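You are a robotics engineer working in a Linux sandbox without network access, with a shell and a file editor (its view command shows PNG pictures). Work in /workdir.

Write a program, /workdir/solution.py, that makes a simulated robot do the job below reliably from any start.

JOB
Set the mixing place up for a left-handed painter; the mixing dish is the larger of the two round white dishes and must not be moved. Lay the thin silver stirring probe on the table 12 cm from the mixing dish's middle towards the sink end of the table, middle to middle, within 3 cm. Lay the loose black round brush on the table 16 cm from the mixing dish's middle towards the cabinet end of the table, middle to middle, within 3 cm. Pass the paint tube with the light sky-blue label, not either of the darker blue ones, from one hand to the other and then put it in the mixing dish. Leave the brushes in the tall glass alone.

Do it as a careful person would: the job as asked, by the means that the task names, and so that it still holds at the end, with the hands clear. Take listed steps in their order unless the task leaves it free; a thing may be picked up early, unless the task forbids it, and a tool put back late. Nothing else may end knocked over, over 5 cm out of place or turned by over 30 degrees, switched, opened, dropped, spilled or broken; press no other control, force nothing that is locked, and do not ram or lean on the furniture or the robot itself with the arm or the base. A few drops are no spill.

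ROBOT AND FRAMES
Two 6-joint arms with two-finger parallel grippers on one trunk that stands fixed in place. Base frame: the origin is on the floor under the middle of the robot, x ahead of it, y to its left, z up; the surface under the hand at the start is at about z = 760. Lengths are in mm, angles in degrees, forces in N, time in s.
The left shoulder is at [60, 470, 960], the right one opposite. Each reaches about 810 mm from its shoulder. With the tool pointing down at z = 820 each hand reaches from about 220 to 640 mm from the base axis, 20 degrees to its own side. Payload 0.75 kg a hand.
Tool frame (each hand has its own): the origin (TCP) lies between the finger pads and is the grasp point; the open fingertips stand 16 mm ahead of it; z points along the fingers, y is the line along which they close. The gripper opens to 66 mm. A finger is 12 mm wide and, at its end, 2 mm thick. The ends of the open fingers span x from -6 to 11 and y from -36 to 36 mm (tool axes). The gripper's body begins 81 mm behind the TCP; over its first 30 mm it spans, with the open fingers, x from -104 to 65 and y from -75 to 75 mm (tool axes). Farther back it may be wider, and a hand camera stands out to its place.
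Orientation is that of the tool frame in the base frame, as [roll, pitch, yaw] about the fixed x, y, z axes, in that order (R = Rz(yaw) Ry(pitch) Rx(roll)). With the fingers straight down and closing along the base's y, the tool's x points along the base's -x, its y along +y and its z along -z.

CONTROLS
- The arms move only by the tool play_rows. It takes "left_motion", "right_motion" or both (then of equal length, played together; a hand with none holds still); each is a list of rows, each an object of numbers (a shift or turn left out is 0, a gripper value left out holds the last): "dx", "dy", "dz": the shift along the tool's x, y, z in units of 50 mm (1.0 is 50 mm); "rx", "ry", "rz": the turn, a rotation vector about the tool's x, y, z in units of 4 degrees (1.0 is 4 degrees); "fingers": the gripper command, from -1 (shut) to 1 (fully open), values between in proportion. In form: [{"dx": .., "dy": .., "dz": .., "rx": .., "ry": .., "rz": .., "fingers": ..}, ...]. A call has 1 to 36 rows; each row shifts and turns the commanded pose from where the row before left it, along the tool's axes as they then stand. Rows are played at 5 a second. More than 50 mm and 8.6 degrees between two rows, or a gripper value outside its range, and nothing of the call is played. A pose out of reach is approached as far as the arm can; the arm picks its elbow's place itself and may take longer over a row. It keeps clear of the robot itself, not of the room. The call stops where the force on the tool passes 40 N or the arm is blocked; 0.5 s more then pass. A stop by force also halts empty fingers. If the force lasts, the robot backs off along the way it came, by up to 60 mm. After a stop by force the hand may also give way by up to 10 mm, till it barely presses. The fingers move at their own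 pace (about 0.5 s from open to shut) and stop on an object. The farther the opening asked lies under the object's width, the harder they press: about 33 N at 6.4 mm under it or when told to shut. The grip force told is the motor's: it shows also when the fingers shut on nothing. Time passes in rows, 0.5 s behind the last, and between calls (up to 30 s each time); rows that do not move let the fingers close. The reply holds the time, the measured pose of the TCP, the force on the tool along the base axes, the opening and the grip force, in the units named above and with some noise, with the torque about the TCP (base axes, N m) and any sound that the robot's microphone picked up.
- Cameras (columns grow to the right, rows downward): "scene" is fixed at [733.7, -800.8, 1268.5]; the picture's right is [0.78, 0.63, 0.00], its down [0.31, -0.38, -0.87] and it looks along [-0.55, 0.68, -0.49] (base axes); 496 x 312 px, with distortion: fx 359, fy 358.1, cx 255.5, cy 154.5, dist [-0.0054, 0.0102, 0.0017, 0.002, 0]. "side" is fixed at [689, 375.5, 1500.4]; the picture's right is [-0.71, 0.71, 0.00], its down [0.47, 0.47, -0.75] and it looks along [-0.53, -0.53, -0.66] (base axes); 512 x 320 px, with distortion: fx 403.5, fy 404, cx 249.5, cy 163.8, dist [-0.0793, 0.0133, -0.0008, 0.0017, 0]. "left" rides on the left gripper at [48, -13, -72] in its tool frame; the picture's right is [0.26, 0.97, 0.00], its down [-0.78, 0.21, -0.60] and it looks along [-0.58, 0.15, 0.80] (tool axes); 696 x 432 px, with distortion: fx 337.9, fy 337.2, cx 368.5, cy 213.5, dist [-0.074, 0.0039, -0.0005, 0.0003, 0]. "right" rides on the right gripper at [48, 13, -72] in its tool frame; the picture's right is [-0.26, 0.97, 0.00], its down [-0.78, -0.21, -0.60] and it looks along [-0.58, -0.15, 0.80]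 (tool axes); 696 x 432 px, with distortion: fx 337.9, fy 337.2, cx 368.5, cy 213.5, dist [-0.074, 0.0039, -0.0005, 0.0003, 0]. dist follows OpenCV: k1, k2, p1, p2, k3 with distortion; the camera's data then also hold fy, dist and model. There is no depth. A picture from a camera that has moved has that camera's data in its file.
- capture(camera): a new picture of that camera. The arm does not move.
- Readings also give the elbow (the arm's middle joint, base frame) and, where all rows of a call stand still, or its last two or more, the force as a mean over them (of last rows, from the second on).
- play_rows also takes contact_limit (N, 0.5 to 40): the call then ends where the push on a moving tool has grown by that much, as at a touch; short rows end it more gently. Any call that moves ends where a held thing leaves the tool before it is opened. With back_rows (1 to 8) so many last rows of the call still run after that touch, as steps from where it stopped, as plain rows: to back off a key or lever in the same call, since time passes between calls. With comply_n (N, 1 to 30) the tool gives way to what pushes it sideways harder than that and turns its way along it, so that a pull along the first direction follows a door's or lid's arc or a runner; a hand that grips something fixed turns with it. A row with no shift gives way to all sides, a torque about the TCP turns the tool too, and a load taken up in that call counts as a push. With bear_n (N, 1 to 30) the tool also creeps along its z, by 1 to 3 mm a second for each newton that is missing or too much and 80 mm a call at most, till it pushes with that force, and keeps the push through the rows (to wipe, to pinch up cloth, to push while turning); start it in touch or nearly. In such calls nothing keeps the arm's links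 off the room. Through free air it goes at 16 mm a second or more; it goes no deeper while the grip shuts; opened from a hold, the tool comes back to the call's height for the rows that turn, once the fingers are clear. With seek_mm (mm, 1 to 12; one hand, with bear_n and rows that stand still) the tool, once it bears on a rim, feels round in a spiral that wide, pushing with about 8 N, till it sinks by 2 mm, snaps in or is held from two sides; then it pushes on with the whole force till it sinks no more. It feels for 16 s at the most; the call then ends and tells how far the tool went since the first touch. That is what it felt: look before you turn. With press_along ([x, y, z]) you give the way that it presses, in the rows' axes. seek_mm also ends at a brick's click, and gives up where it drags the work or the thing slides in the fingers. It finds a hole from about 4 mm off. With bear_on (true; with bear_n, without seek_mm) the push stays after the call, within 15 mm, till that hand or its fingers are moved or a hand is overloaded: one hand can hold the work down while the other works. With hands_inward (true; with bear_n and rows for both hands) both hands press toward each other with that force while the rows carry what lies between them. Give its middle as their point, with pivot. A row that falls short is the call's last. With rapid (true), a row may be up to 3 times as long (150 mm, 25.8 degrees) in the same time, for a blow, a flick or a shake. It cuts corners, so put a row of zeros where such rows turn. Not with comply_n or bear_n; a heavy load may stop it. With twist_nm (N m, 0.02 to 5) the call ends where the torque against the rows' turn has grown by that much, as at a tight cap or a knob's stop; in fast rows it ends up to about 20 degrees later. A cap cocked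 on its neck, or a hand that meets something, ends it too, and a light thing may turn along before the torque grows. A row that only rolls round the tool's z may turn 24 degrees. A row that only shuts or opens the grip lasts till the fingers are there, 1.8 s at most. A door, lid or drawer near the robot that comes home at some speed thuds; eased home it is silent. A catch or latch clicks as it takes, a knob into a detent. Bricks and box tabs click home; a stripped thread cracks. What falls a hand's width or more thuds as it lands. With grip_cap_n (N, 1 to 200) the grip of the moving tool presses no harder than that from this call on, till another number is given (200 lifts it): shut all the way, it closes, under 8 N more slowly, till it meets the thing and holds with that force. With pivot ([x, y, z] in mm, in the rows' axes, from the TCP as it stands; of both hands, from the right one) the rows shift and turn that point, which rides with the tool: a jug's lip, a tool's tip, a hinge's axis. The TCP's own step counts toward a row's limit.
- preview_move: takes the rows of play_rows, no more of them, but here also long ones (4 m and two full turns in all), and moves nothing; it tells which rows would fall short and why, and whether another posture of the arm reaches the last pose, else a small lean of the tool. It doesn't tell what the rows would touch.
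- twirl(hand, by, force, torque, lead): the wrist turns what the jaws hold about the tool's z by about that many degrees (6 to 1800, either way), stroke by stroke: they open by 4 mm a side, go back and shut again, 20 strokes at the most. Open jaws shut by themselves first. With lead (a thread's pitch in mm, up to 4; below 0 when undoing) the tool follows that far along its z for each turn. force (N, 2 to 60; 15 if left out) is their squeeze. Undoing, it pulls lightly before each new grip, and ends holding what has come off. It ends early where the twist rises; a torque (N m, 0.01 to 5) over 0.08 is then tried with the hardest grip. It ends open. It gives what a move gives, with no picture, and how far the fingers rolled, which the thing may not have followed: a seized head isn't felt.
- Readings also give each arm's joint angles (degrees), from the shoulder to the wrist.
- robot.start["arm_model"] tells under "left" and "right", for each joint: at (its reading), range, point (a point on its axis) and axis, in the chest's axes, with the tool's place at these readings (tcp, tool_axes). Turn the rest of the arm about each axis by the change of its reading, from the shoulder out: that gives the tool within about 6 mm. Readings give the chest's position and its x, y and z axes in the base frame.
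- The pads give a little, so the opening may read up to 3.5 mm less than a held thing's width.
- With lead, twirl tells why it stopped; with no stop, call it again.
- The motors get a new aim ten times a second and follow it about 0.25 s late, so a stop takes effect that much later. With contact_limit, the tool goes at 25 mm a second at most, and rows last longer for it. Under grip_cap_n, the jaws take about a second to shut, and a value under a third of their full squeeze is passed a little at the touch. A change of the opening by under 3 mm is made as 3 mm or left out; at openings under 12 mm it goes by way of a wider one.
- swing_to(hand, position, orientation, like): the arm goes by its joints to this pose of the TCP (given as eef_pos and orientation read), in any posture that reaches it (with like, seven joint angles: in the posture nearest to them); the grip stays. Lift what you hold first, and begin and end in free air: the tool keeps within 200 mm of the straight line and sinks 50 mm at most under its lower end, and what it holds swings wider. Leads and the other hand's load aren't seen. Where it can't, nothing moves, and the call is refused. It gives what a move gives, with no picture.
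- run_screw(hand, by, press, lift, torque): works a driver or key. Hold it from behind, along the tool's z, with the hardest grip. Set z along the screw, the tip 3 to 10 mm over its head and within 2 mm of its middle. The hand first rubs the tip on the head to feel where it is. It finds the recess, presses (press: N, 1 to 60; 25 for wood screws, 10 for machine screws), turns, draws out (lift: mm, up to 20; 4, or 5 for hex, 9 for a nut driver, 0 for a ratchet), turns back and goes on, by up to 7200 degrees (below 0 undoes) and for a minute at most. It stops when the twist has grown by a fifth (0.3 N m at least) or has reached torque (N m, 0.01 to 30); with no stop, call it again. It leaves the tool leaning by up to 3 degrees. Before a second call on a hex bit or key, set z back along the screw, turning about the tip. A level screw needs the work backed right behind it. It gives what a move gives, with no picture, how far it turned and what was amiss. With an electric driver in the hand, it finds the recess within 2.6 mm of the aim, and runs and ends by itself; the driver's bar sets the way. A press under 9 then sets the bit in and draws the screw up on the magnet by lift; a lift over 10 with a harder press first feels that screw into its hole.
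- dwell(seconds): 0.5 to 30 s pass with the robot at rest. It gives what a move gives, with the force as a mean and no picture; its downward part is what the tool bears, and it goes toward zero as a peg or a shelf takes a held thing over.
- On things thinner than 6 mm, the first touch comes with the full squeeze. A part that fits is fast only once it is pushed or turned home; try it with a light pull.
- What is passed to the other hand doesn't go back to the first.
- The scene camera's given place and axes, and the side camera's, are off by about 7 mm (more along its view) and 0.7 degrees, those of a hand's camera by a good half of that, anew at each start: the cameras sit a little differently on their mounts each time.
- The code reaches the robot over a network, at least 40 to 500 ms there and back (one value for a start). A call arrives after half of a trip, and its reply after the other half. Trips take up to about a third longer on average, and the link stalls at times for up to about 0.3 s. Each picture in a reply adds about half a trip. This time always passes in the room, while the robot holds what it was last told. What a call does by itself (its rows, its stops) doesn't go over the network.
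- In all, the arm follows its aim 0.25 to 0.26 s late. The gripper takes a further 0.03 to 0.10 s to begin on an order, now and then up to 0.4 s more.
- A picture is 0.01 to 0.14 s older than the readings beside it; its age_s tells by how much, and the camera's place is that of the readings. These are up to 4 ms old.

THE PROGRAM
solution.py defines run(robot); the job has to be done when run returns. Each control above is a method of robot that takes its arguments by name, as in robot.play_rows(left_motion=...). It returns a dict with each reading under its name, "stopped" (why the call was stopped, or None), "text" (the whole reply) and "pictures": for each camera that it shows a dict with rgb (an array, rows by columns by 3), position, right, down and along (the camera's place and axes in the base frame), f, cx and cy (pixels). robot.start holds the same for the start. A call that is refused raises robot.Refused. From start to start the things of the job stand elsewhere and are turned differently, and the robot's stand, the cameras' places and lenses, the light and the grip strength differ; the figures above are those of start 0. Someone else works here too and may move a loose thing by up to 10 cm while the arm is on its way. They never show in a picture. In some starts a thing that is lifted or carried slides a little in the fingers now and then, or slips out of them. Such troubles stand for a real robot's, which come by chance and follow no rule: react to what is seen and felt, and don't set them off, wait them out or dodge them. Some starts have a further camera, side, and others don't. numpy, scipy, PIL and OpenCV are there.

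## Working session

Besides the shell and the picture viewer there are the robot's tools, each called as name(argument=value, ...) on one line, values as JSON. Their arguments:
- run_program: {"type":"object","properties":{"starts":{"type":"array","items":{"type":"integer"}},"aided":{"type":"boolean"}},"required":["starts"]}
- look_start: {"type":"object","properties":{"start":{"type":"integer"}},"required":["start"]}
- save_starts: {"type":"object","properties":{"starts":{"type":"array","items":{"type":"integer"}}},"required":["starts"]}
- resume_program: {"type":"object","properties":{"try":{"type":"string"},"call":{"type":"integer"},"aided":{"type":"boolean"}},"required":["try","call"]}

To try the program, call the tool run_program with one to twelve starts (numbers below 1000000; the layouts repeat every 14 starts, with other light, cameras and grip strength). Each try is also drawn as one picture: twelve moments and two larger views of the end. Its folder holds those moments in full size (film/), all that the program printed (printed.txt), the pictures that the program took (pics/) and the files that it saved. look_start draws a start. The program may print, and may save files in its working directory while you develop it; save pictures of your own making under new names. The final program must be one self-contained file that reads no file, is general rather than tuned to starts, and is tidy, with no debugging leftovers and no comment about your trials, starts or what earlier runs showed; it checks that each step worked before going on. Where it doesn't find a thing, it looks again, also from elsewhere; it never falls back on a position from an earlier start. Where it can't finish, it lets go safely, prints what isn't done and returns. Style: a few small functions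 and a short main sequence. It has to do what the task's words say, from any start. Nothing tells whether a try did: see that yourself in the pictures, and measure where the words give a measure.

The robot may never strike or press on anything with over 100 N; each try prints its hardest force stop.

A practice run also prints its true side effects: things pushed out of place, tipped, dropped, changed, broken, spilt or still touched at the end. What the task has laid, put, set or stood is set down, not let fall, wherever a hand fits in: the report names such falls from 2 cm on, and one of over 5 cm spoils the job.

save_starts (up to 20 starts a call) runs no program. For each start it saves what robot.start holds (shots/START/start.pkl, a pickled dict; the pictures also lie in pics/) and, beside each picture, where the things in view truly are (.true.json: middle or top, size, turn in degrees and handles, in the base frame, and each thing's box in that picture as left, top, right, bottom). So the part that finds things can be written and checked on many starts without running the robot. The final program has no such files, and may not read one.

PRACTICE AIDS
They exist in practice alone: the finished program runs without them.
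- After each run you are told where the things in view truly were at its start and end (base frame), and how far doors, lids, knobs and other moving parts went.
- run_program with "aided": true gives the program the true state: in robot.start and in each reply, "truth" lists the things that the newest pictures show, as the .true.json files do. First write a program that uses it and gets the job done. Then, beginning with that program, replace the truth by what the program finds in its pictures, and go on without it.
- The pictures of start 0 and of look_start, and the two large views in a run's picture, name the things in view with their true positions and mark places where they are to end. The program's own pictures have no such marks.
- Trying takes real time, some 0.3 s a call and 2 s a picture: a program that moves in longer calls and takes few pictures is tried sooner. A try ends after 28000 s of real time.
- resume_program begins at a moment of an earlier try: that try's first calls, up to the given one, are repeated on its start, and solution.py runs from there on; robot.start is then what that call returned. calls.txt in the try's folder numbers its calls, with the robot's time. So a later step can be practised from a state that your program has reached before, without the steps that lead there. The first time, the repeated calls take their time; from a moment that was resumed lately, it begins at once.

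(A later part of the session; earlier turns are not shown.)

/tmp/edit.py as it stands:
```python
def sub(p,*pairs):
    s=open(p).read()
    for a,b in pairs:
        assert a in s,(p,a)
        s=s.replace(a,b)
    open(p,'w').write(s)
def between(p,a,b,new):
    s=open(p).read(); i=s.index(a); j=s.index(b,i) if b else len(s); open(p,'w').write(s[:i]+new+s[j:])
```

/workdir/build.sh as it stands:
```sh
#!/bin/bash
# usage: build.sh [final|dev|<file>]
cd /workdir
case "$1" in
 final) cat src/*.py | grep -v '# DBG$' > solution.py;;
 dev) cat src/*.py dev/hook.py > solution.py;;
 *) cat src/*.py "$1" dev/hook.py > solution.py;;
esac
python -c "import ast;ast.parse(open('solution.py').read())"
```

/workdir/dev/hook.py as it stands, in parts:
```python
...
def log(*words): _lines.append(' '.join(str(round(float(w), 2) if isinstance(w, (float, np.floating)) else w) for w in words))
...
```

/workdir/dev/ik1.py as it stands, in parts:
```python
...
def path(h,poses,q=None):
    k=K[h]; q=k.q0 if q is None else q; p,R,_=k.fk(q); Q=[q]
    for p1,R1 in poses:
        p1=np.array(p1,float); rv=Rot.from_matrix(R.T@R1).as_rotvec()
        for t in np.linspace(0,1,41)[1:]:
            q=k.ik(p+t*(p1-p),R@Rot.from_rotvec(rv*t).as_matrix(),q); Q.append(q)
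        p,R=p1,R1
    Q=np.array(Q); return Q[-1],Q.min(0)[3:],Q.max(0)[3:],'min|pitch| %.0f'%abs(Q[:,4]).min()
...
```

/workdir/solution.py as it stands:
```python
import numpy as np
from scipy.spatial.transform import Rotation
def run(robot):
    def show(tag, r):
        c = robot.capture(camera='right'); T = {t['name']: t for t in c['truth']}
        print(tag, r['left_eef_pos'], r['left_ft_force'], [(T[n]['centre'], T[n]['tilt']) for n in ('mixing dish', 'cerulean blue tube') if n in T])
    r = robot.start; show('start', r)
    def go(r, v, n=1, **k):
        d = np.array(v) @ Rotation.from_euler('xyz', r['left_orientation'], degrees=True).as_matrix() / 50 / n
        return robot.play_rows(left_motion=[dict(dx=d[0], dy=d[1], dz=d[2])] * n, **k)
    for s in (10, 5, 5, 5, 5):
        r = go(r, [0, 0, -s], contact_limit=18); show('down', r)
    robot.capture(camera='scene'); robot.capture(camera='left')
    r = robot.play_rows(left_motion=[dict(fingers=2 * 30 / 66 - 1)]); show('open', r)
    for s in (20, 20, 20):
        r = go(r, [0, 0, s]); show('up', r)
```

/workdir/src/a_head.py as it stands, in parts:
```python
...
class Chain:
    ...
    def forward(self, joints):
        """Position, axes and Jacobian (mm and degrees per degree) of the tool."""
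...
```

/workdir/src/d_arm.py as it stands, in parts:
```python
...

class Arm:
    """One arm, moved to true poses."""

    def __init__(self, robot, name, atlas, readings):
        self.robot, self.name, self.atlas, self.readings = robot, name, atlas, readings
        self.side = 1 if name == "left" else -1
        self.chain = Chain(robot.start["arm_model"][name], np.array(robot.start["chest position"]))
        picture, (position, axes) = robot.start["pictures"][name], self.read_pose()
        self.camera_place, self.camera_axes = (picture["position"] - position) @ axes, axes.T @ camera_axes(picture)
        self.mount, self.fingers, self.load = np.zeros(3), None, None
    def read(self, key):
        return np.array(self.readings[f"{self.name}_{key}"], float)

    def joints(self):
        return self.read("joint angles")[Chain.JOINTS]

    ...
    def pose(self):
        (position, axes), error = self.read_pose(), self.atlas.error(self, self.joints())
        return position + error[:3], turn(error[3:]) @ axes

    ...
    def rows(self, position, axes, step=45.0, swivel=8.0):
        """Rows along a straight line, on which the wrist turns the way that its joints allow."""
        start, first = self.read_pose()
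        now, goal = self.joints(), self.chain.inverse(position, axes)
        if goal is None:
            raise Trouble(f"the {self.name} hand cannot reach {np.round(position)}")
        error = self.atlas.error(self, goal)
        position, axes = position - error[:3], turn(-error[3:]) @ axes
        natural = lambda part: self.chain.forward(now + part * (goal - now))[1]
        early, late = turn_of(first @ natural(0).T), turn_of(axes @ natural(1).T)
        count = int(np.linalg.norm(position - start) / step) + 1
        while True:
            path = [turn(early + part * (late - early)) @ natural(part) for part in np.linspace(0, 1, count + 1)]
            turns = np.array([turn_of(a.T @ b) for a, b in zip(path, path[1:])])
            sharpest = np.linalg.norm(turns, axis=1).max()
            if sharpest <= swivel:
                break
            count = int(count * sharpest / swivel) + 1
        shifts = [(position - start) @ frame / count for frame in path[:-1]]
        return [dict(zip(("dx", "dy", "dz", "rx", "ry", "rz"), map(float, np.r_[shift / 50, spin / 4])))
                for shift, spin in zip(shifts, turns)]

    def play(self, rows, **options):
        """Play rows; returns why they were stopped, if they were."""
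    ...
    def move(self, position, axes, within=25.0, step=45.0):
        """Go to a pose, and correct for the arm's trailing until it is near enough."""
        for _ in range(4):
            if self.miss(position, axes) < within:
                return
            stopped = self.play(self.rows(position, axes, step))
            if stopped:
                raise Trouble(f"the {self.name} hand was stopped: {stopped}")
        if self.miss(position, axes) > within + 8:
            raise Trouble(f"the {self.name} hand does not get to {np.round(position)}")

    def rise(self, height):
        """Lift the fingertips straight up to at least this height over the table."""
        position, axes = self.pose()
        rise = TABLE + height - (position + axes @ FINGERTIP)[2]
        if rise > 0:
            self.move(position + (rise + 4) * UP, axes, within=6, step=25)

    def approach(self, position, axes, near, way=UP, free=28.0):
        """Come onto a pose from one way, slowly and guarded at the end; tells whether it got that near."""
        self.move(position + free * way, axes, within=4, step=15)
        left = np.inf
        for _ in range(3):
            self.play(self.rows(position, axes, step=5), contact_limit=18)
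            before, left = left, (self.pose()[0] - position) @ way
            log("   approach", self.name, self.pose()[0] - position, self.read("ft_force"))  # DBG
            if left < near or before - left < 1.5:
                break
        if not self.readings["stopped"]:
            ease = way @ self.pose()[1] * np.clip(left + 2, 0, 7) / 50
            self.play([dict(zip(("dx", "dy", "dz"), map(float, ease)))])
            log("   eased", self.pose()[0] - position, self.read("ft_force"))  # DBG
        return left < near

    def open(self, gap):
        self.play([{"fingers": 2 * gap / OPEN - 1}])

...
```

```bash
cd /workdir && cat > /tmp/e2.py <<'E'
exec(open('/tmp/edit.py').read())
sub('src/d_arm.py',
('''class Arm:
''','''def row(shift, spin=(0, 0, 0)):
    return dict(zip(("dx", "dy", "dz", "rx", "ry", "rz"), map(float, [*np.divide(shift, 50), *np.divide(spin, 4)])))


class Arm:
'''),
('''        shifts = [(position - start) @ frame / count for frame in path[:-1]]
        return [dict(zip(("dx", "dy", "dz", "rx", "ry", "rz"), map(float, np.r_[shift / 50, spin / 4])))
                for shift, spin in zip(shifts, turns)]
''','''        return [row((position - start) @ frame / count, spin) for frame, spin in zip(path, turns)]
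'''),
('''        position, axes = self.pose()
        rise = TABLE + height - (position + axes @ FINGERTIP)[2]
        if rise > 0:
            self.move(position + (rise + 4) * UP, axes, within=6, step=25)
''','''        position, axes = self.pose()
        clearance = (position + axes @ FINGERTIP)[2] - TABLE
        if clearance < 25:
            # The shoulder sticks longest; if the wrist moved with it, it would sweep the fingers sideways.
            lift = self.chain.forward(self.joints())[2][:, 1]
            self.play([row(*1.8 * np.sign(lift[2]) * lift.reshape(2, 3) @ axes)] * 2)
            log("   lift", self.pose()[0] - position)  # DBG
        if clearance < height:
            self.move(position + (height + 4 - clearance) * UP, axes, within=6, step=25)
'''),
('''        for _ in range(3):
            self.play(self.rows(position, axes, step=5), contact_limit=18)''','''        for _ in range(4):
            self.play(self.rows(position, axes, step=5), contact_limit=18)'''),
("if left < near or before - left < 1.5:","if left < near or before - left < 1.5 and self.read(\"ft_force\") @ way > 10:"),
('''            ease = way @ self.pose()[1] * np.clip(left + 2, 0, 7) / 50
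            self.play([dict(zip(("dx", "dy", "dz"), map(float, ease)))])
''','''            self.play([row(way @ self.pose()[1] * np.clip(left + 2, 0, 7))])
'''))
E
python /tmp/e2.py; ./build.sh dev
```

```text
(no output)
```

run_program(starts=[63,31,33,34,36,41,43,45,47,48,50,54], aided=true)

```text
start 63: the program ran to its end; ended at 242 s after 166 calls; force stops 0; side effects: none; picture: runs/013_start63/film.png
truly, at the start (base frame, mm): stirring probe middle [475.0, -252.0, 764.0], turned 0.0 degrees; painting table middle [650.0, -550.0, 380.0], turned -90.0 degrees; round brush middle [355.0, -450.0, 764.0], turned 0.0 degrees; cerulean blue tube middle [259.0, -383.0, 768.0], turned 79.0 degrees; mixing dish middle [464.0, -80.0, 773.0], turned -90.0 degrees; cerulean blue tube cap middle [223.0, -375.0, 770.0], turned 79.0 degrees; quinacridone gold half pan middle [598.0, -490.0, 765.0], turned 12.0 degrees; arylide yellow deep half pan middle [617.0, -433.0, 765.0], turned 4.0 degrees; quinacridone burnt orange half pan middle [614.0, -475.0, 765.0], turned -56.0 degrees; quinacridone red half pan middle [616.0, -501.0, 765.0], turned -98.0 degrees; naphthol red half pan middle [608.0, -520.0, 765.0], turned -92.0 degrees; alizarin crimson half pan middle [608.0, -541.0, 765.0], turned -91.0 degrees; ultramarine blue half pan middle [607.0, -568.0, 765.0], turned -84.0 degrees; french ultramarine half pan middle [603.0, -592.0, 765.0], turned -84.0 degrees; arylide yellow deep tube middle [674.0, -437.0, 768.0], turned -105.0 degrees; quinacridone burnt orange tube middle [667.0, -478.0, 768.0], turned -97.0 degrees
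truly, at the end (base frame, mm): stirring probe middle [459.0, 43.0, 763.0], turned 0.0 degrees; painting table middle [650.0, -550.0, 380.0], turned -90.0 degrees; round brush middle [464.0, -242.0, 764.0], turned 0.0 degrees; cerulean blue tube middle [463.0, -79.0, 776.0], turned -149.0 degrees; mixing dish middle [464.0, -80.0, 773.0], turned -90.0 degrees; sponge middle [620.0, 347.0, 926.0]; arylide yellow deep half pan middle [617.0, -433.0, 765.0], turned 4.0 degrees; quinacridone gold half pan middle [598.0, -490.0, 765.0], turned 12.0 degrees; quinacridone burnt orange half pan middle [614.0, -475.0, 765.0], turned -56.0 degrees; quinacridone red half pan middle [616.0, -501.0, 765.0], turned -98.0 degrees; naphthol red half pan middle [608.0, -520.0, 765.0], turned -92.0 degrees; arylide yellow deep tube middle [674.0, -437.0, 768.0], turned -105.0 degrees; alizarin crimson half pan middle [608.0, -541.0, 765.0], turned -91.0 degrees; quinacridone burnt orange tube middle [667.0, -478.0, 768.0], turned -97.0 degrees; quinacridone red tube middle [664.0, -500.0, 768.0], turned -97.0 degrees; ultramarine blue half pan middle [607.0, -568.0, 765.0], turned -84.0 degrees
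truly, parts that move: mister button slides from 0 (shut) to 6 (open) mm: -0 at the start, -0 to -0 on the way, -0 at the end
The mixing place is set up.
cpu 45 pics 40 calls 126 t 241.7

start 31: the program ran to its end; ended at 236 s after 167 calls; force stops 0; side effects: none; picture: runs/013_start31/film.png
truly, at the start (base frame, mm): stirring probe middle [468.0, -179.0, 764.0], turned 0.0 degrees; painting table middle [650.0, -550.0, 380.0], turned -90.0 degrees; round brush middle [425.0, -472.0, 764.0], turned 0.0 degrees; cerulean blue tube middle [402.0, -543.0, 768.0], turned -156.0 degrees; mixing dish middle [416.0, -44.0, 773.0], turned -90.0 degrees; cerulean blue tube cap middle [417.0, -577.0, 770.0], turned -156.0 degrees; arylide yellow deep half pan middle [617.0, -433.0, 765.0], turned 4.0 degrees; quinacridone gold half pan middle [598.0, -490.0, 765.0], turned 12.0 degrees; quinacridone burnt orange half pan middle [614.0, -475.0, 765.0], turned -55.0 degrees; quinacridone red half pan middle [616.0, -500.0, 765.0], turned -98.0 degrees; naphthol red half pan middle [608.0, -520.0, 765.0], turned -92.0 degrees; alizarin crimson half pan middle [608.0, -541.0, 765.0], turned -91.0 degrees; arylide yellow deep tube middle [674.0, -436.0, 768.0], turned -105.0 degrees; quinacridone burnt orange tube middle [667.0, -478.0, 768.0], turned -97.0 degrees; quinacridone red tube middle [664.0, -500.0, 768.0], turned -97.0 degrees; ultramarine blue half pan middle [607.0, -568.0, 765.0], turned -84.0 degrees
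truly, at the end (base frame, mm): stirring probe middle [416.0, 79.0, 763.0], turned -180.0 degrees; painting table middle [650.0, -550.0, 380.0], turned -90.0 degrees; round brush middle [415.0, -204.0, 764.0], turned 0.0 degrees; cerulean blue tube middle [415.0, -40.0, 776.0], turned 35.0 degrees; mixing dish middle [416.0, -44.0, 773.0], turned -90.0 degrees; sponge middle [620.0, 347.0, 926.0]; cerulean blue tube cap middle [437.0, -70.0, 773.0], turned 35.0 degrees; arylide yellow deep half pan middle [617.0, -433.0, 765.0], turned 4.0 degrees; quinacridone gold half pan middle [598.0, -490.0, 765.0], turned 12.0 degrees; quinacridone burnt orange half pan middle [614.0, -475.0, 765.0], turned -55.0 degrees; quinacridone red half pan middle [616.0, -500.0, 765.0], turned -98.0 degrees; naphthol red half pan middle [608.0, -520.0, 765.0], turned -92.0 degrees; arylide yellow deep tube middle [674.0, -436.0, 768.0], turned -105.0 degrees; alizarin crimson half pan middle [608.0, -541.0, 765.0], turned -91.0 degrees; quinacridone burnt orange tube middle [667.0, -478.0, 768.0], turned -97.0 degrees; quinacridone red tube middle [664.0, -500.0, 768.0], turned -97.0 degrees
truly, parts that move: mister button slides from 0 (shut) to 6 (open) mm: -0 at the start, -0 to -0 on the way, -0 at the end
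The mixing place is set up.
cpu 39 pics 40 calls 127 t 236.0

start 33: the program ran to its end; ended at 272 s after 169 calls; force stops 0; side effects: none; picture: runs/013_start33/film.png
truly, at the start (base frame, mm): stirring probe middle [464.0, -267.0, 763.0], turned 1.0 degrees; painting table middle [650.0, -550.0, 380.0], turned -90.0 degrees; round brush middle [450.0, -429.0, 764.0], turned 0.0 degrees; cerulean blue tube middle [455.0, -318.0, 768.0], turned -12.0 degrees; mixing dish middle [411.0, -99.0, 773.0], turned -90.0 degrees; cerulean blue tube cap middle [463.0, -282.0, 770.0], turned -12.0 degrees; mister button middle [745.0, 140.0, 871.0], slid to -0.0 (shut 0.0, open 6.0); mister pump head middle [745.0, 140.0, 813.0], turned -90.0 degrees; sponge middle [620.0, 347.0, 926.0]; quinacridone gold half pan middle [598.0, -490.0, 765.0], turned 12.0 degrees; arylide yellow deep half pan middle [617.0, -433.0, 765.0], turned 4.0 degrees; quinacridone burnt orange half pan middle [614.0, -475.0, 765.0], turned -55.0 degrees; water mister middle [745.0, 140.0, 808.0], turned -90.0 degrees; naphthol red half pan middle [608.0, -520.0, 765.0], turned -92.0 degrees; quinacridone red half pan middle [616.0, -500.0, 765.0], turned -98.0 degrees
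truly, at the end (base frame, mm): stirring probe middle [412.0, 21.0, 763.0], turned 0.0 degrees; painting table middle [650.0, -550.0, 380.0], turned -90.0 degrees; round brush middle [407.0, -262.0, 764.0], turned 15.0 degrees; cerulean blue tube middle [409.0, -96.0, 776.0], turned 34.0 degrees; mixing dish middle [411.0, -99.0, 773.0], turned -90.0 degrees; sponge middle [620.0, 347.0, 926.0]; cerulean blue tube cap middle [430.0, -127.0, 774.0], turned 34.0 degrees; arylide yellow deep half pan middle [617.0, -433.0, 765.0], turned 4.0 degrees; quinacridone gold half pan middle [598.0, -490.0, 765.0], turned 12.0 degrees; quinacridone burnt orange half pan middle [614.0, -475.0, 765.0], turned -55.0 degrees; quinacridone red half pan middle [616.0, -500.0, 765.0], turned -98.0 degrees; naphthol red half pan middle [608.0, -520.0, 765.0], turned -92.0 degrees; alizarin crimson half pan middle [608.0, -541.0, 765.0], turned -91.0 degrees; ultramarine blue half pan middle [607.0, -568.0, 765.0], turned -84.0 degrees; arylide yellow deep tube middle [674.0, -436.0, 768.0], turned -105.0 degrees; quinacridone burnt orange tube middle [667.0, -478.0, 768.0], turned -97.0 degrees
truly, parts that move: mister button slides from 0 (shut) to 6 (open) mm: -0 at the start, -0 to -0 on the way, -0 at the end
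The mixing place is set up.
cpu 46 pics 40 calls 129 t 272.0

start 34: the program ran to its end; ended at 284 s after 174 calls; force stops 0; side effects: none; picture: runs/013_start34/film.png
truly, at the start (base frame, mm): stirring probe middle [379.0, -201.0, 764.0], turned 0.0 degrees; painting table middle [600.0, -500.0, 380.0], turned -90.0 degrees; round brush middle [363.0, -330.0, 764.0], turned 0.0 degrees; cerulean blue tube middle [451.0, -257.0, 768.0], turned -112.0 degrees; mixing dish middle [365.0, 30.0, 773.0], turned -90.0 degrees; cerulean blue tube cap middle [485.0, -271.0, 770.0], turned -112.0 degrees; arylide yellow deep half pan middle [567.0, -383.0, 765.0], turned 4.0 degrees; quinacridone gold half pan middle [548.0, -440.0, 765.0], turned 12.0 degrees; quinacridone burnt orange half pan middle [564.0, -425.0, 765.0], turned -55.0 degrees; quinacridone red half pan middle [566.0, -450.0, 765.0], turned -98.0 degrees; arylide yellow deep tube middle [624.0, -386.0, 768.0], turned -105.0 degrees; naphthol red half pan middle [558.0, -470.0, 765.0], turned -92.0 degrees; quinacridone burnt orange tube middle [617.0, -428.0, 768.0], turned -97.0 degrees; alizarin crimson half pan middle [558.0, -491.0, 765.0], turned -91.0 degrees; quinacridone red tube middle [614.0, -450.0, 768.0], turned -97.0 degrees; arylide yellow deep tube cap middle [660.0, -396.0, 771.0], turned -105.0 degrees
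truly, at the end (base frame, mm): stirring probe middle [453.0, 106.0, 763.0], turned 0.0 degrees; painting table middle [600.0, -500.0, 380.0], turned -90.0 degrees; round brush middle [451.0, -176.0, 764.0], turned 0.0 degrees; cerulean blue tube middle [447.0, -6.0, 780.0], turned 39.0 degrees; mixing dish middle [454.0, -14.0, 773.0], turned -94.0 degrees; sponge middle [570.0, 397.0, 926.0]; arylide yellow deep half pan middle [567.0, -383.0, 765.0], turned 4.0 degrees; quinacridone gold half pan middle [548.0, -440.0, 765.0], turned 12.0 degrees; quinacridone burnt orange half pan middle [564.0, -425.0, 765.0], turned -55.0 degrees; quinacridone red half pan middle [566.0, -450.0, 765.0], turned -98.0 degrees; naphthol red half pan middle [558.0, -470.0, 765.0], turned -92.0 degrees; arylide yellow deep tube middle [624.0, -386.0, 768.0], turned -105.0 degrees; mister button middle [695.0, 190.0, 871.0], slid to -0.0 (shut 0.0, open 6.0); alizarin crimson half pan middle [558.0, -491.0, 765.0], turned -91.0 degrees; quinacridone burnt orange tube middle [617.0, -428.0, 768.0], turned -97.0 degrees; quinacridone red tube middle [614.0, -450.0, 768.0], turned -97.0 degrees
truly, parts that move: mister button slides from 0 (shut) to 6 (open) mm: -0 at the start, -0 to -0 on the way, -0 at the end; fan speed dial turns from 0 (shut) to 120 (open) degrees: 0 at the start, 0 to 0 on the way, 0 at the end
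The mixing place is set up.
cpu 48 pics 42 calls 132 t 284.0

start 36: the program ran to its end; ended at 334 s after 241 calls; force stops 0; side effects: none; picture: runs/013_start36/film.png
truly, at the start (base frame, mm): stirring probe middle [464.0, -165.0, 764.0], turned 0.0 degrees; painting table middle [600.0, -500.0, 380.0], turned -90.0 degrees; round brush middle [455.0, -315.0, 764.0], turned 0.0 degrees; cerulean blue tube middle [325.0, -292.0, 768.0], turned -155.0 degrees; mixing dish middle [374.0, 24.0, 773.0], turned -90.0 degrees; cerulean blue tube cap middle [341.0, -325.0, 770.0], turned -155.0 degrees; arylide yellow deep half pan middle [567.0, -383.0, 765.0], turned 4.0 degrees; quinacridone burnt orange half pan middle [564.0, -425.0, 765.0], turned -55.0 degrees; quinacridone gold half pan middle [548.0, -440.0, 765.0], turned 12.0 degrees; arylide yellow deep tube middle [624.0, -386.0, 768.0], turned -105.0 degrees; flat brush middle [666.0, -200.0, 764.0], turned 88.0 degrees; quinacridone red half pan middle [566.0, -450.0, 765.0], turned -98.0 degrees; naphthol red half pan middle [558.0, -470.0, 765.0], turned -92.0 degrees; quinacridone burnt orange tube middle [617.0, -428.0, 768.0], turned -97.0 degrees; arylide yellow deep tube cap middle [660.0, -396.0, 771.0], turned -105.0 degrees; quinacridone red tube middle [614.0, -450.0, 768.0], turned -97.0 degrees
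truly, at the end (base frame, mm): stirring probe middle [376.0, 144.0, 763.0], turned 0.0 degrees; painting table middle [600.0, -500.0, 380.0], turned -90.0 degrees; round brush middle [375.0, -135.0, 764.0], turned 0.0 degrees; cerulean blue tube middle [369.0, 39.0, 780.0], turned 31.0 degrees; mixing dish middle [374.0, 24.0, 773.0], turned -90.0 degrees; sponge middle [570.0, 397.0, 926.0]; cerulean blue tube cap middle [388.0, 8.0, 773.0], turned 31.0 degrees; arylide yellow deep half pan middle [567.0, -383.0, 765.0], turned 4.0 degrees; quinacridone gold half pan middle [548.0, -440.0, 765.0], turned 12.0 degrees; quinacridone burnt orange half pan middle [564.0, -425.0, 765.0], turned -55.0 degrees; mister button middle [695.0, 190.0, 871.0], slid to -0.0 (shut 0.0, open 6.0); quinacridone red half pan middle [566.0, -450.0, 765.0], turned -98.0 degrees; naphthol red half pan middle [558.0, -470.0, 765.0], turned -92.0 degrees; mister pump head middle [695.0, 190.0, 813.0], turned -90.0 degrees; alizarin crimson half pan middle [558.0, -491.0, 765.0], turned -91.0 degrees; arylide yellow deep tube middle [624.0, -386.0, 768.0], turned -105.0 degrees
truly, parts that move: mister button slides from 0 (shut) to 6 (open) mm: -0 at the start, -0 to -0 on the way, -0 at the end; fan speed dial turns from 0 (shut) to 120 (open) degrees: 0 at the start, 0 to 0 on the way, 0 at the end; fan vanes turns from 0 (shut) to 180 (open) degrees: 0 at the start, 0 to 0 on the way, 0 at the end
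round brush: the fingers missed the round brush
sky-blue tube: the second hand missed the tube
sky-blue tube: the right hand was stopped: stopped in row 3 (right hand): the held thing left the tool; the commanded pose is now the measured one
The mixing place is set up.
cpu 61 pics 52 calls 189 t 334.3

start 41: the program ran to its end; ended at 283 s after 169 calls; force stops 0; side effects: none; picture: runs/013_start41/film.png
truly, at the start (base frame, mm): stirring probe middle [397.0, -260.0, 764.0], turned 0.0 degrees; painting table middle [650.0, -500.0, 380.0], turned -90.0 degrees; round brush middle [330.0, -523.0, 764.0], turned 0.0 degrees; cerulean blue tube middle [484.0, -254.0, 768.0], turned -14.0 degrees; mixing dish middle [468.0, -2.0, 773.0], turned -90.0 degrees; cerulean blue tube cap middle [493.0, -218.0, 770.0], turned -14.0 degrees; quinacridone gold half pan middle [598.0, -440.0, 765.0], turned 12.0 degrees; arylide yellow deep half pan middle [617.0, -383.0, 765.0], turned 4.0 degrees; quinacridone burnt orange half pan middle [614.0, -425.0, 765.0], turned -55.0 degrees; naphthol red half pan middle [608.0, -470.0, 765.0], turned -92.0 degrees; quinacridone red half pan middle [616.0, -450.0, 765.0], turned -98.0 degrees; alizarin crimson half pan middle [608.0, -491.0, 765.0], turned -91.0 degrees; ultramarine blue half pan middle [607.0, -518.0, 765.0], turned -84.0 degrees; french ultramarine half pan middle [603.0, -542.0, 765.0], turned -84.0 degrees; quinacridone gold tube middle [584.0, -594.0, 766.0], turned 3.0 degrees; sap green half pan middle [605.0, -562.0, 765.0], turned -92.0 degrees
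truly, at the end (base frame, mm): stirring probe middle [469.0, 119.0, 763.0], turned 179.0 degrees; painting table middle [650.0, -500.0, 380.0], turned -90.0 degrees; round brush middle [467.0, -166.0, 764.0], turned -1.0 degrees; cerulean blue tube middle [465.0, -1.0, 777.0], turned 43.0 degrees; mixing dish middle [468.0, -2.0, 773.0], turned -90.0 degrees; sponge middle [620.0, 397.0, 926.0]; arylide yellow deep half pan middle [617.0, -383.0, 765.0], turned 4.0 degrees; quinacridone gold half pan middle [598.0, -440.0, 765.0], turned 12.0 degrees; quinacridone burnt orange half pan middle [614.0, -425.0, 765.0], turned -55.0 degrees; quinacridone red half pan middle [616.0, -450.0, 765.0], turned -98.0 degrees; naphthol red half pan middle [608.0, -470.0, 765.0], turned -92.0 degrees; mister button middle [745.0, 190.0, 871.0], slid to -0.0 (shut 0.0, open 6.0); alizarin crimson half pan middle [608.0, -491.0, 765.0], turned -91.0 degrees; arylide yellow deep tube middle [674.0, -386.0, 768.0], turned -105.0 degrees; cerulean blue tube cap middle [490.0, -28.0, 775.0], turned 43.0 degrees; mister pump head middle [745.0, 190.0, 813.0], turned -90.0 degrees
truly, parts that move: mister button slides from 0 (shut) to 6 (open) mm: -0 at the start, -0 to -0 on the way, -0 at the end
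The mixing place is set up.
cpu 42 pics 40 calls 129 t 282.4

start 43: the program ran to its end; ended at 234 s after 168 calls; force stops 0; side effects: none; picture: runs/013_start43/film.png
truly, at the start (base frame, mm): stirring probe middle [423.0, -211.0, 764.0], turned 0.0 degrees; painting table middle [600.0, -450.0, 380.0], turned -90.0 degrees; round brush middle [431.0, -389.0, 764.0], turned 0.0 degrees; cerulean blue tube middle [406.0, -281.0, 768.0], turned 106.0 degrees; mixing dish middle [429.0, -56.0, 773.0], turned -90.0 degrees; cerulean blue tube cap middle [370.0, -292.0, 770.0], turned 106.0 degrees; arylide yellow deep half pan middle [567.0, -333.0, 765.0], turned 4.0 degrees; quinacridone gold half pan middle [548.0, -390.0, 765.0], turned 12.0 degrees; quinacridone burnt orange half pan middle [564.0, -375.0, 765.0], turned -56.0 degrees; mister button middle [695.0, 240.0, 871.0], slid to -0.0 (shut 0.0, open 6.0); flat brush middle [666.0, -150.0, 764.0], turned 88.0 degrees; quinacridone red half pan middle [566.0, -401.0, 765.0], turned -98.0 degrees; naphthol red half pan middle [558.0, -420.0, 765.0], turned -92.0 degrees; mister pump head middle [695.0, 240.0, 813.0], turned -90.0 degrees; alizarin crimson half pan middle [558.0, -441.0, 765.0], turned -91.0 degrees
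truly, at the end (base frame, mm): stirring probe middle [427.0, 67.0, 763.0], turned 1.0 degrees; painting table middle [600.0, -450.0, 380.0], turned -90.0 degrees; round brush middle [428.0, -218.0, 764.0], turned 0.0 degrees; cerulean blue tube middle [431.0, -54.0, 782.0], turned -115.0 degrees; mixing dish middle [429.0, -56.0, 773.0], turned -90.0 degrees; quinacridone gold half pan middle [548.0, -390.0, 765.0], turned 12.0 degrees; arylide yellow deep half pan middle [567.0, -333.0, 765.0], turned 4.0 degrees; quinacridone burnt orange half pan middle [564.0, -375.0, 765.0], turned -56.0 degrees; sponge middle [570.0, 447.0, 926.0]; quinacridone red half pan middle [566.0, -401.0, 765.0], turned -98.0 degrees; naphthol red half pan middle [558.0, -420.0, 765.0], turned -92.0 degrees; alizarin crimson half pan middle [558.0, -441.0, 765.0], turned -91.0 degrees; ultramarine blue half pan middle [557.0, -468.0, 765.0], turned -84.0 degrees; quinacridone burnt orange tube middle [617.0, -378.0, 768.0], turned -97.0 degrees; arylide yellow deep tube middle [624.0, -337.0, 768.0], turned -105.0 degrees; quinacridone red tube middle [614.0, -400.0, 768.0], turned -97.0 degrees
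truly, parts that move: mister button slides from 0 (shut) to 6 (open) mm: -0 at the start, -0 to -0 on the way, -0 at the end
The mixing place is set up.
cpu 39 pics 40 calls 128 t 234.1

start 45: the program ran to its end; ended at 217 s after 166 calls; force stops 0; side effects: none; picture: runs/013_start45/film.png
truly, at the start (base frame, mm): stirring probe middle [468.0, -179.0, 764.0], turned 0.0 degrees; painting table middle [650.0, -550.0, 380.0], turned -90.0 degrees; round brush middle [425.0, -472.0, 764.0], turned 0.0 degrees; cerulean blue tube middle [402.0, -543.0, 768.0], turned -156.0 degrees; mixing dish middle [416.0, -44.0, 773.0], turned -90.0 degrees; cerulean blue tube cap middle [417.0, -577.0, 770.0], turned -156.0 degrees; mister button middle [745.0, 140.0, 871.0], slid to -0.0 (shut 0.0, open 6.0); mister pump head middle [745.0, 140.0, 813.0], turned -90.0 degrees; arylide yellow deep half pan middle [617.0, -433.0, 765.0], turned 4.0 degrees; quinacridone gold half pan middle [598.0, -490.0, 765.0], turned 12.0 degrees; sponge middle [620.0, 347.0, 926.0]
truly, at the end (base frame, mm): stirring probe middle [415.0, 80.0, 763.0], turned -180.0 degrees; painting table middle [650.0, -550.0, 380.0], turned -90.0 degrees; round brush middle [413.0, -205.0, 764.0], turned -1.0 degrees; cerulean blue tube middle [408.0, -34.0, 780.0], turned 34.0 degrees; mixing dish middle [416.0, -44.0, 773.0], turned -90.0 degrees; sponge middle [620.0, 347.0, 926.0]; cerulean blue tube cap middle [429.0, -65.0, 773.0], turned 34.0 degrees; arylide yellow deep half pan middle [617.0, -433.0, 765.0], turned 4.0 degrees; quinacridone gold half pan middle [598.0, -490.0, 765.0], turned 12.0 degrees; quinacridone burnt orange half pan middle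 [614.0, -475.0, 765.0], turned -55.0 degrees; quinacridone red half pan middle [616.0, -500.0, 765.0], turned -98.0 degrees; naphthol red half pan middle [608.0, -520.0, 765.0], turned -92.0 degrees; arylide yellow deep tube middle [674.0, -436.0, 768.0], turned -105.0 degrees; alizarin crimson half pan middle [608.0, -541.0, 765.0], turned -91.0 degrees; quinacridone burnt orange tube middle [667.0, -478.0, 768.0], turned -97.0 degrees; flat brush middle [716.0, -250.0, 764.0], turned 88.0 degrees
truly, parts that move: mister button slides from 0 (shut) to 6 (open) mm: -0 at the start, -0 to -0 on the way, -0 at the end
The mixing place is set up.
cpu 41 pics 40 calls 126 t 217.3

start 47: the program ran to its end; ended at 246 s after 164 calls; force stops 0; side effects: none; picture: runs/013_start47/film.png
truly, at the start (base frame, mm): stirring probe middle [464.0, -267.0, 763.0], turned 1.0 degrees; painting table middle [650.0, -550.0, 380.0], turned -90.0 degrees; round brush middle [450.0, -429.0, 764.0], turned 0.0 degrees; cerulean blue tube middle [455.0, -318.0, 768.0], turned -12.0 degrees; mixing dish middle [411.0, -99.0, 773.0], turned -90.0 degrees; cerulean blue tube cap middle [463.0, -282.0, 770.0], turned -12.0 degrees; arylide yellow deep half pan middle [617.0, -433.0, 765.0], turned 4.0 degrees; quinacridone gold half pan middle [598.0, -490.0, 765.0], turned 12.0 degrees; quinacridone burnt orange half pan middle [614.0, -475.0, 765.0], turned -55.0 degrees; quinacridone red half pan middle [616.0, -500.0, 765.0], turned -98.0 degrees; naphthol red half pan middle [608.0, -520.0, 765.0], turned -92.0 degrees; alizarin crimson half pan middle [608.0, -541.0, 765.0], turned -91.0 degrees; ultramarine blue half pan middle [607.0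, -568.0, 765.0], turned -84.0 degrees; arylide yellow deep tube middle [674.0, -436.0, 768.0], turned -105.0 degrees; quinacridone burnt orange tube middle [667.0, -478.0, 768.0], turned -97.0 degrees; quinacridone red tube middle [664.0, -500.0, 768.0], turned -97.0 degrees
truly, at the end (base frame, mm): stirring probe middle [410.0, 20.0, 763.0], turned 0.0 degrees; painting table middle [650.0, -550.0, 380.0], turned -90.0 degrees; round brush middle [411.0, -262.0, 764.0], turned 15.0 degrees; cerulean blue tube middle [409.0, -96.0, 776.0], turned 32.0 degrees; mixing dish middle [411.0, -99.0, 773.0], turned -90.0 degrees; sponge middle [620.0, 347.0, 926.0]; cerulean blue tube cap middle [428.0, -128.0, 774.0], turned 32.0 degrees; arylide yellow deep half pan middle [617.0, -433.0, 765.0], turned 4.0 degrees; quinacridone gold half pan middle [598.0, -490.0, 765.0], turned 12.0 degrees; quinacridone burnt orange half pan middle [614.0, -475.0, 765.0], turned -55.0 degrees; quinacridone red half pan middle [616.0, -500.0, 765.0], turned -98.0 degrees; naphthol red half pan middle [608.0, -520.0, 765.0], turned -92.0 degrees; alizarin crimson half pan middle [608.0, -541.0, 765.0], turned -91.0 degrees; ultramarine blue half pan middle [607.0, -568.0, 765.0], turned -84.0 degrees; arylide yellow deep tube middle [674.0, -436.0, 768.0], turned -105.0 degrees; quinacridone burnt orange tube middle [667.0, -478.0, 768.0], turned -97.0 degrees
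truly, parts that move: mister button slides from 0 (shut) to 6 (open) mm: -0 at the start, -0 to -0 on the way, -0 at the end
The mixing place is set up.
cpu 41 pics 40 calls 124 t 245.5

start 48: the program ran to its end; ended at 250 s after 164 calls; force stops 0; side effects: none; picture: runs/013_start48/film.png
truly, at the start (base frame, mm): stirring probe middle [379.0, -201.0, 764.0], turned 0.0 degrees; painting table middle [600.0, -500.0, 380.0], turned -90.0 degrees; round brush middle [363.0, -330.0, 764.0], turned 0.0 degrees; cerulean blue tube middle [451.0, -257.0, 768.0], turned -112.0 degrees; mixing dish middle [365.0, 30.0, 773.0], turned -90.0 degrees; cerulean blue tube cap middle [485.0, -271.0, 770.0], turned -112.0 degrees; arylide yellow deep half pan middle [567.0, -383.0, 765.0], turned 4.0 degrees; quinacridone gold half pan middle [548.0, -440.0, 765.0], turned 12.0 degrees; quinacridone burnt orange half pan middle [564.0, -425.0, 765.0], turned -55.0 degrees; quinacridone red half pan middle [566.0, -450.0, 765.0], turned -98.0 degrees; naphthol red half pan middle [558.0, -470.0, 765.0], turned -92.0 degrees; arylide yellow deep tube middle [624.0, -386.0, 768.0], turned -105.0 degrees; alizarin crimson half pan middle [558.0, -491.0, 765.0], turned -91.0 degrees; quinacridone burnt orange tube middle [617.0, -428.0, 768.0], turned -97.0 degrees; quinacridone red tube middle [614.0, -450.0, 768.0], turned -97.0 degrees; ultramarine blue half pan middle [557.0, -518.0, 765.0], turned -84.0 degrees
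truly, at the end (base frame, mm): stirring probe middle [362.0, 151.0, 763.0], turned 0.0 degrees; painting table middle [600.0, -500.0, 380.0], turned -90.0 degrees; round brush middle [363.0, -132.0, 764.0], turned 0.0 degrees; cerulean blue tube middle [364.0, 34.0, 776.0], turned 34.0 degrees; mixing dish middle [365.0, 30.0, 773.0], turned -90.0 degrees; sponge middle [570.0, 397.0, 926.0]; cerulean blue tube cap middle [385.0, 3.0, 773.0], turned 34.0 degrees; arylide yellow deep half pan middle [567.0, -383.0, 765.0], turned 4.0 degrees; quinacridone gold half pan middle [548.0, -440.0, 765.0], turned 12.0 degrees; quinacridone burnt orange half pan middle [564.0, -425.0, 765.0], turned -55.0 degrees; quinacridone red half pan middle [566.0, -450.0, 765.0], turned -98.0 degrees; naphthol red half pan middle [558.0, -470.0, 765.0], turned -92.0 degrees; mister button middle [695.0, 190.0, 871.0], slid to -0.0 (shut 0.0, open 6.0); alizarin crimson half pan middle [558.0, -491.0, 765.0], turned -91.0 degrees; mister pump head middle [695.0, 190.0, 813.0], turned -90.0 degrees; arylide yellow deep tube middle [624.0, -386.0, 768.0], turned -105.0 degrees
truly, parts that move: mister button slides from 0 (shut) to 6 (open) mm: -0 at the start, -0 to -0 on the way, -0 at the end; fan speed dial turns from 0 (shut) to 120 (open) degrees: 0 at the start, 0 to 0 on the way, 0 at the end; fan vanes turns from 0 (shut) to 180 (open) degrees: 0 at the start, 0 to 0 on the way, 0 at the end
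The mixing place is set up.
cpu 39 pics 40 calls 124 t 249.7

start 50: the program ran to its end; ended at 268 s after 164 calls; force stops 0; side effects: none; picture: runs/013_start50/film.png
truly, at the start (base frame, mm): stirring probe middle [464.0, -165.0, 764.0], turned 0.0 degrees; painting table middle [600.0, -500.0, 380.0], turned -90.0 degrees; round brush middle [455.0, -315.0, 764.0], turned 0.0 degrees; cerulean blue tube middle [325.0, -292.0, 768.0], turned -155.0 degrees; mixing dish middle [374.0, 24.0, 773.0], turned -90.0 degrees; cerulean blue tube cap middle [341.0, -325.0, 770.0], turned -155.0 degrees; arylide yellow deep half pan middle [567.0, -383.0, 765.0], turned 4.0 degrees; quinacridone burnt orange half pan middle [564.0, -425.0, 765.0], turned -55.0 degrees; quinacridone gold half pan middle [548.0, -440.0, 765.0], turned 12.0 degrees; flat brush middle [666.0, -200.0, 764.0], turned 88.0 degrees; arylide yellow deep tube middle [624.0, -386.0, 768.0], turned -105.0 degrees; quinacridone red half pan middle [566.0, -450.0, 765.0], turned -98.0 degrees; naphthol red half pan middle [558.0, -470.0, 765.0], turned -92.0 degrees; quinacridone burnt orange tube middle [617.0, -428.0, 768.0], turned -97.0 degrees; arylide yellow deep tube cap middle [660.0, -396.0, 771.0], turned -105.0 degrees; alizarin crimson half pan middle [558.0, -491.0, 765.0], turned -91.0 degrees
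truly, at the end (base frame, mm): stirring probe middle [375.0, 145.0, 763.0], turned -1.0 degrees; painting table middle [600.0, -500.0, 380.0], turned -90.0 degrees; round brush middle [371.0, -139.0, 764.0], turned 0.0 degrees; cerulean blue tube middle [374.0, 25.0, 777.0], turned 35.0 degrees; mixing dish middle [374.0, 23.0, 773.0], turned -90.0 degrees; sponge middle [570.0, 397.0, 926.0]; arylide yellow deep half pan middle [567.0, -383.0, 765.0], turned 4.0 degrees; quinacridone gold half pan middle [548.0, -440.0, 765.0], turned 12.0 degrees; cerulean blue tube cap middle [395.0, -6.0, 779.0], turned 35.0 degrees; quinacridone burnt orange half pan middle [564.0, -425.0, 765.0], turned -55.0 degrees; quinacridone red half pan middle [566.0, -450.0, 765.0], turned -98.0 degrees; naphthol red half pan middle [558.0, -470.0, 765.0], turned -92.0 degrees; mister button middle [695.0, 190.0, 871.0], slid to -0.0 (shut 0.0, open 6.0); alizarin crimson half pan middle [558.0, -491.0, 765.0], turned -91.0 degrees; mister pump head middle [695.0, 190.0, 813.0], turned -90.0 degrees; arylide yellow deep tube middle [624.0, -386.0, 768.0], turned -105.0 degrees
truly, parts that move: mister button slides from 0 (shut) to 6 (open) mm: -0 at the start, -0 to -0 on the way, -0 at the end
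The mixing place is set up.
cpu 40 pics 40 calls 124 t 267.3

start 54: the program ran to its end; ended at 238 s after 174 calls; force stops 0; side effects: none; picture: runs/013_start54/film.png
truly, at the start (base frame, mm): stirring probe middle [422.0, -149.0, 764.0], turned 0.0 degrees; painting table middle [600.0, -450.0, 380.0], turned -90.0 degrees; round brush middle [315.0, -251.0, 764.0], turned 0.0 degrees; cerulean blue tube middle [287.0, -193.0, 768.0], turned 157.0 degrees; mixing dish middle [418.0, 53.0, 773.0], turned -90.0 degrees; cerulean blue tube cap middle [272.0, -228.0, 770.0], turned 157.0 degrees; mister button middle [695.0, 240.0, 871.0], slid to -0.0 (shut 0.0, open 6.0); arylide yellow deep half pan middle [567.0, -333.0, 765.0], turned 4.0 degrees; mister pump head middle [695.0, 240.0, 813.0], turned -90.0 degrees; quinacridone gold half pan middle [548.0, -390.0, 765.0], turned 12.0 degrees; quinacridone burnt orange half pan middle [564.0, -375.0, 765.0], turned -56.0 degrees; water mister middle [695.0, 240.0, 808.0], turned -90.0 degrees; flat brush middle [666.0, -150.0, 764.0], turned 88.0 degrees; quinacridone red half pan middle [566.0, -401.0, 765.0], turned -98.0 degrees; arylide yellow deep tube middle [624.0, -337.0, 768.0], turned -105.0 degrees; naphthol red half pan middle [558.0, -420.0, 765.0], turned -92.0 degrees
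truly, at the end (base frame, mm): stirring probe middle [419.0, 175.0, 763.0], turned 1.0 degrees; painting table middle [600.0, -450.0, 380.0], turned -90.0 degrees; round brush middle [422.0, -110.0, 764.0], turned 1.0 degrees; cerulean blue tube middle [418.0, 55.0, 777.0], turned 40.0 degrees; mixing dish middle [418.0, 53.0, 773.0], turned -90.0 degrees; sponge middle [570.0, 447.0, 926.0]; mister button middle [695.0, 240.0, 871.0], slid to -0.0 (shut 0.0, open 6.0); arylide yellow deep half pan middle [567.0, -333.0, 765.0], turned 4.0 degrees; quinacridone gold half pan middle [548.0, -390.0, 765.0], turned 12.0 degrees; mister pump head middle [695.0, 240.0, 813.0], turned -90.0 degrees; quinacridone burnt orange half pan middle [564.0, -375.0, 765.0], turned -56.0 degrees; quinacridone red half pan middle [566.0, -401.0, 765.0], turned -98.0 degrees; naphthol red half pan middle [558.0, -420.0, 765.0], turned -92.0 degrees; cerulean blue tube cap middle [442.0, 26.0, 779.0], turned 40.0 degrees; alizarin crimson half pan middle [558.0, -441.0, 765.0], turned -91.0 degrees; water mister middle [695.0, 240.0, 808.0], turned -90.0 degrees
truly, parts that move: mister button slides from 0 (shut) to 6 (open) mm: -0 at the start, -0 to -0 on the way, -0 at the end
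stirring probe: the stirring probe is no longer where it was
The mixing place is set up.
cpu 44 pics 42 calls 132 t 237.9
```

```bash
cd /workdir; ls; cat build.sh; wc -l src/*.py; ls runs | tail -30
```

```text
build.sh
dev
pics
runs
shots
solution.py
src
start0
view
#!/bin/bash
# usage: build.sh [final|dev|<file>]
cd /workdir
case "$1" in
 final) cat src/*.py | grep -v '# DBG$' > solution.py;;
 dev) cat src/*.py dev/hook.py > solution.py;;
 *) cat src/*.py "$1" dev/hook.py > solution.py;;
esac
python -c "import ast;ast.parse(open('solution.py').read())"
  110 src/a_head.py
  232 src/b_view.py
  144 src/c_find.py
  120 src/d_arm.py
  154 src/e_cell.py
  207 src/f_handle.py
  179 src/g_job.py
 1146 total
006_start25
006_start26
007_start27
008_start28
009_start28
010_start29
010_start35
010_start37
010_start38
011_start40
011_start42
011_start44
011_start46
011_start49
011_start51
011_start52
011_start53
012_start49
013_start31
013_start33
013_start34
013_start36
013_start41
013_start43
013_start45
013_start47
013_start48
013_start50
013_start54
013_start63
```

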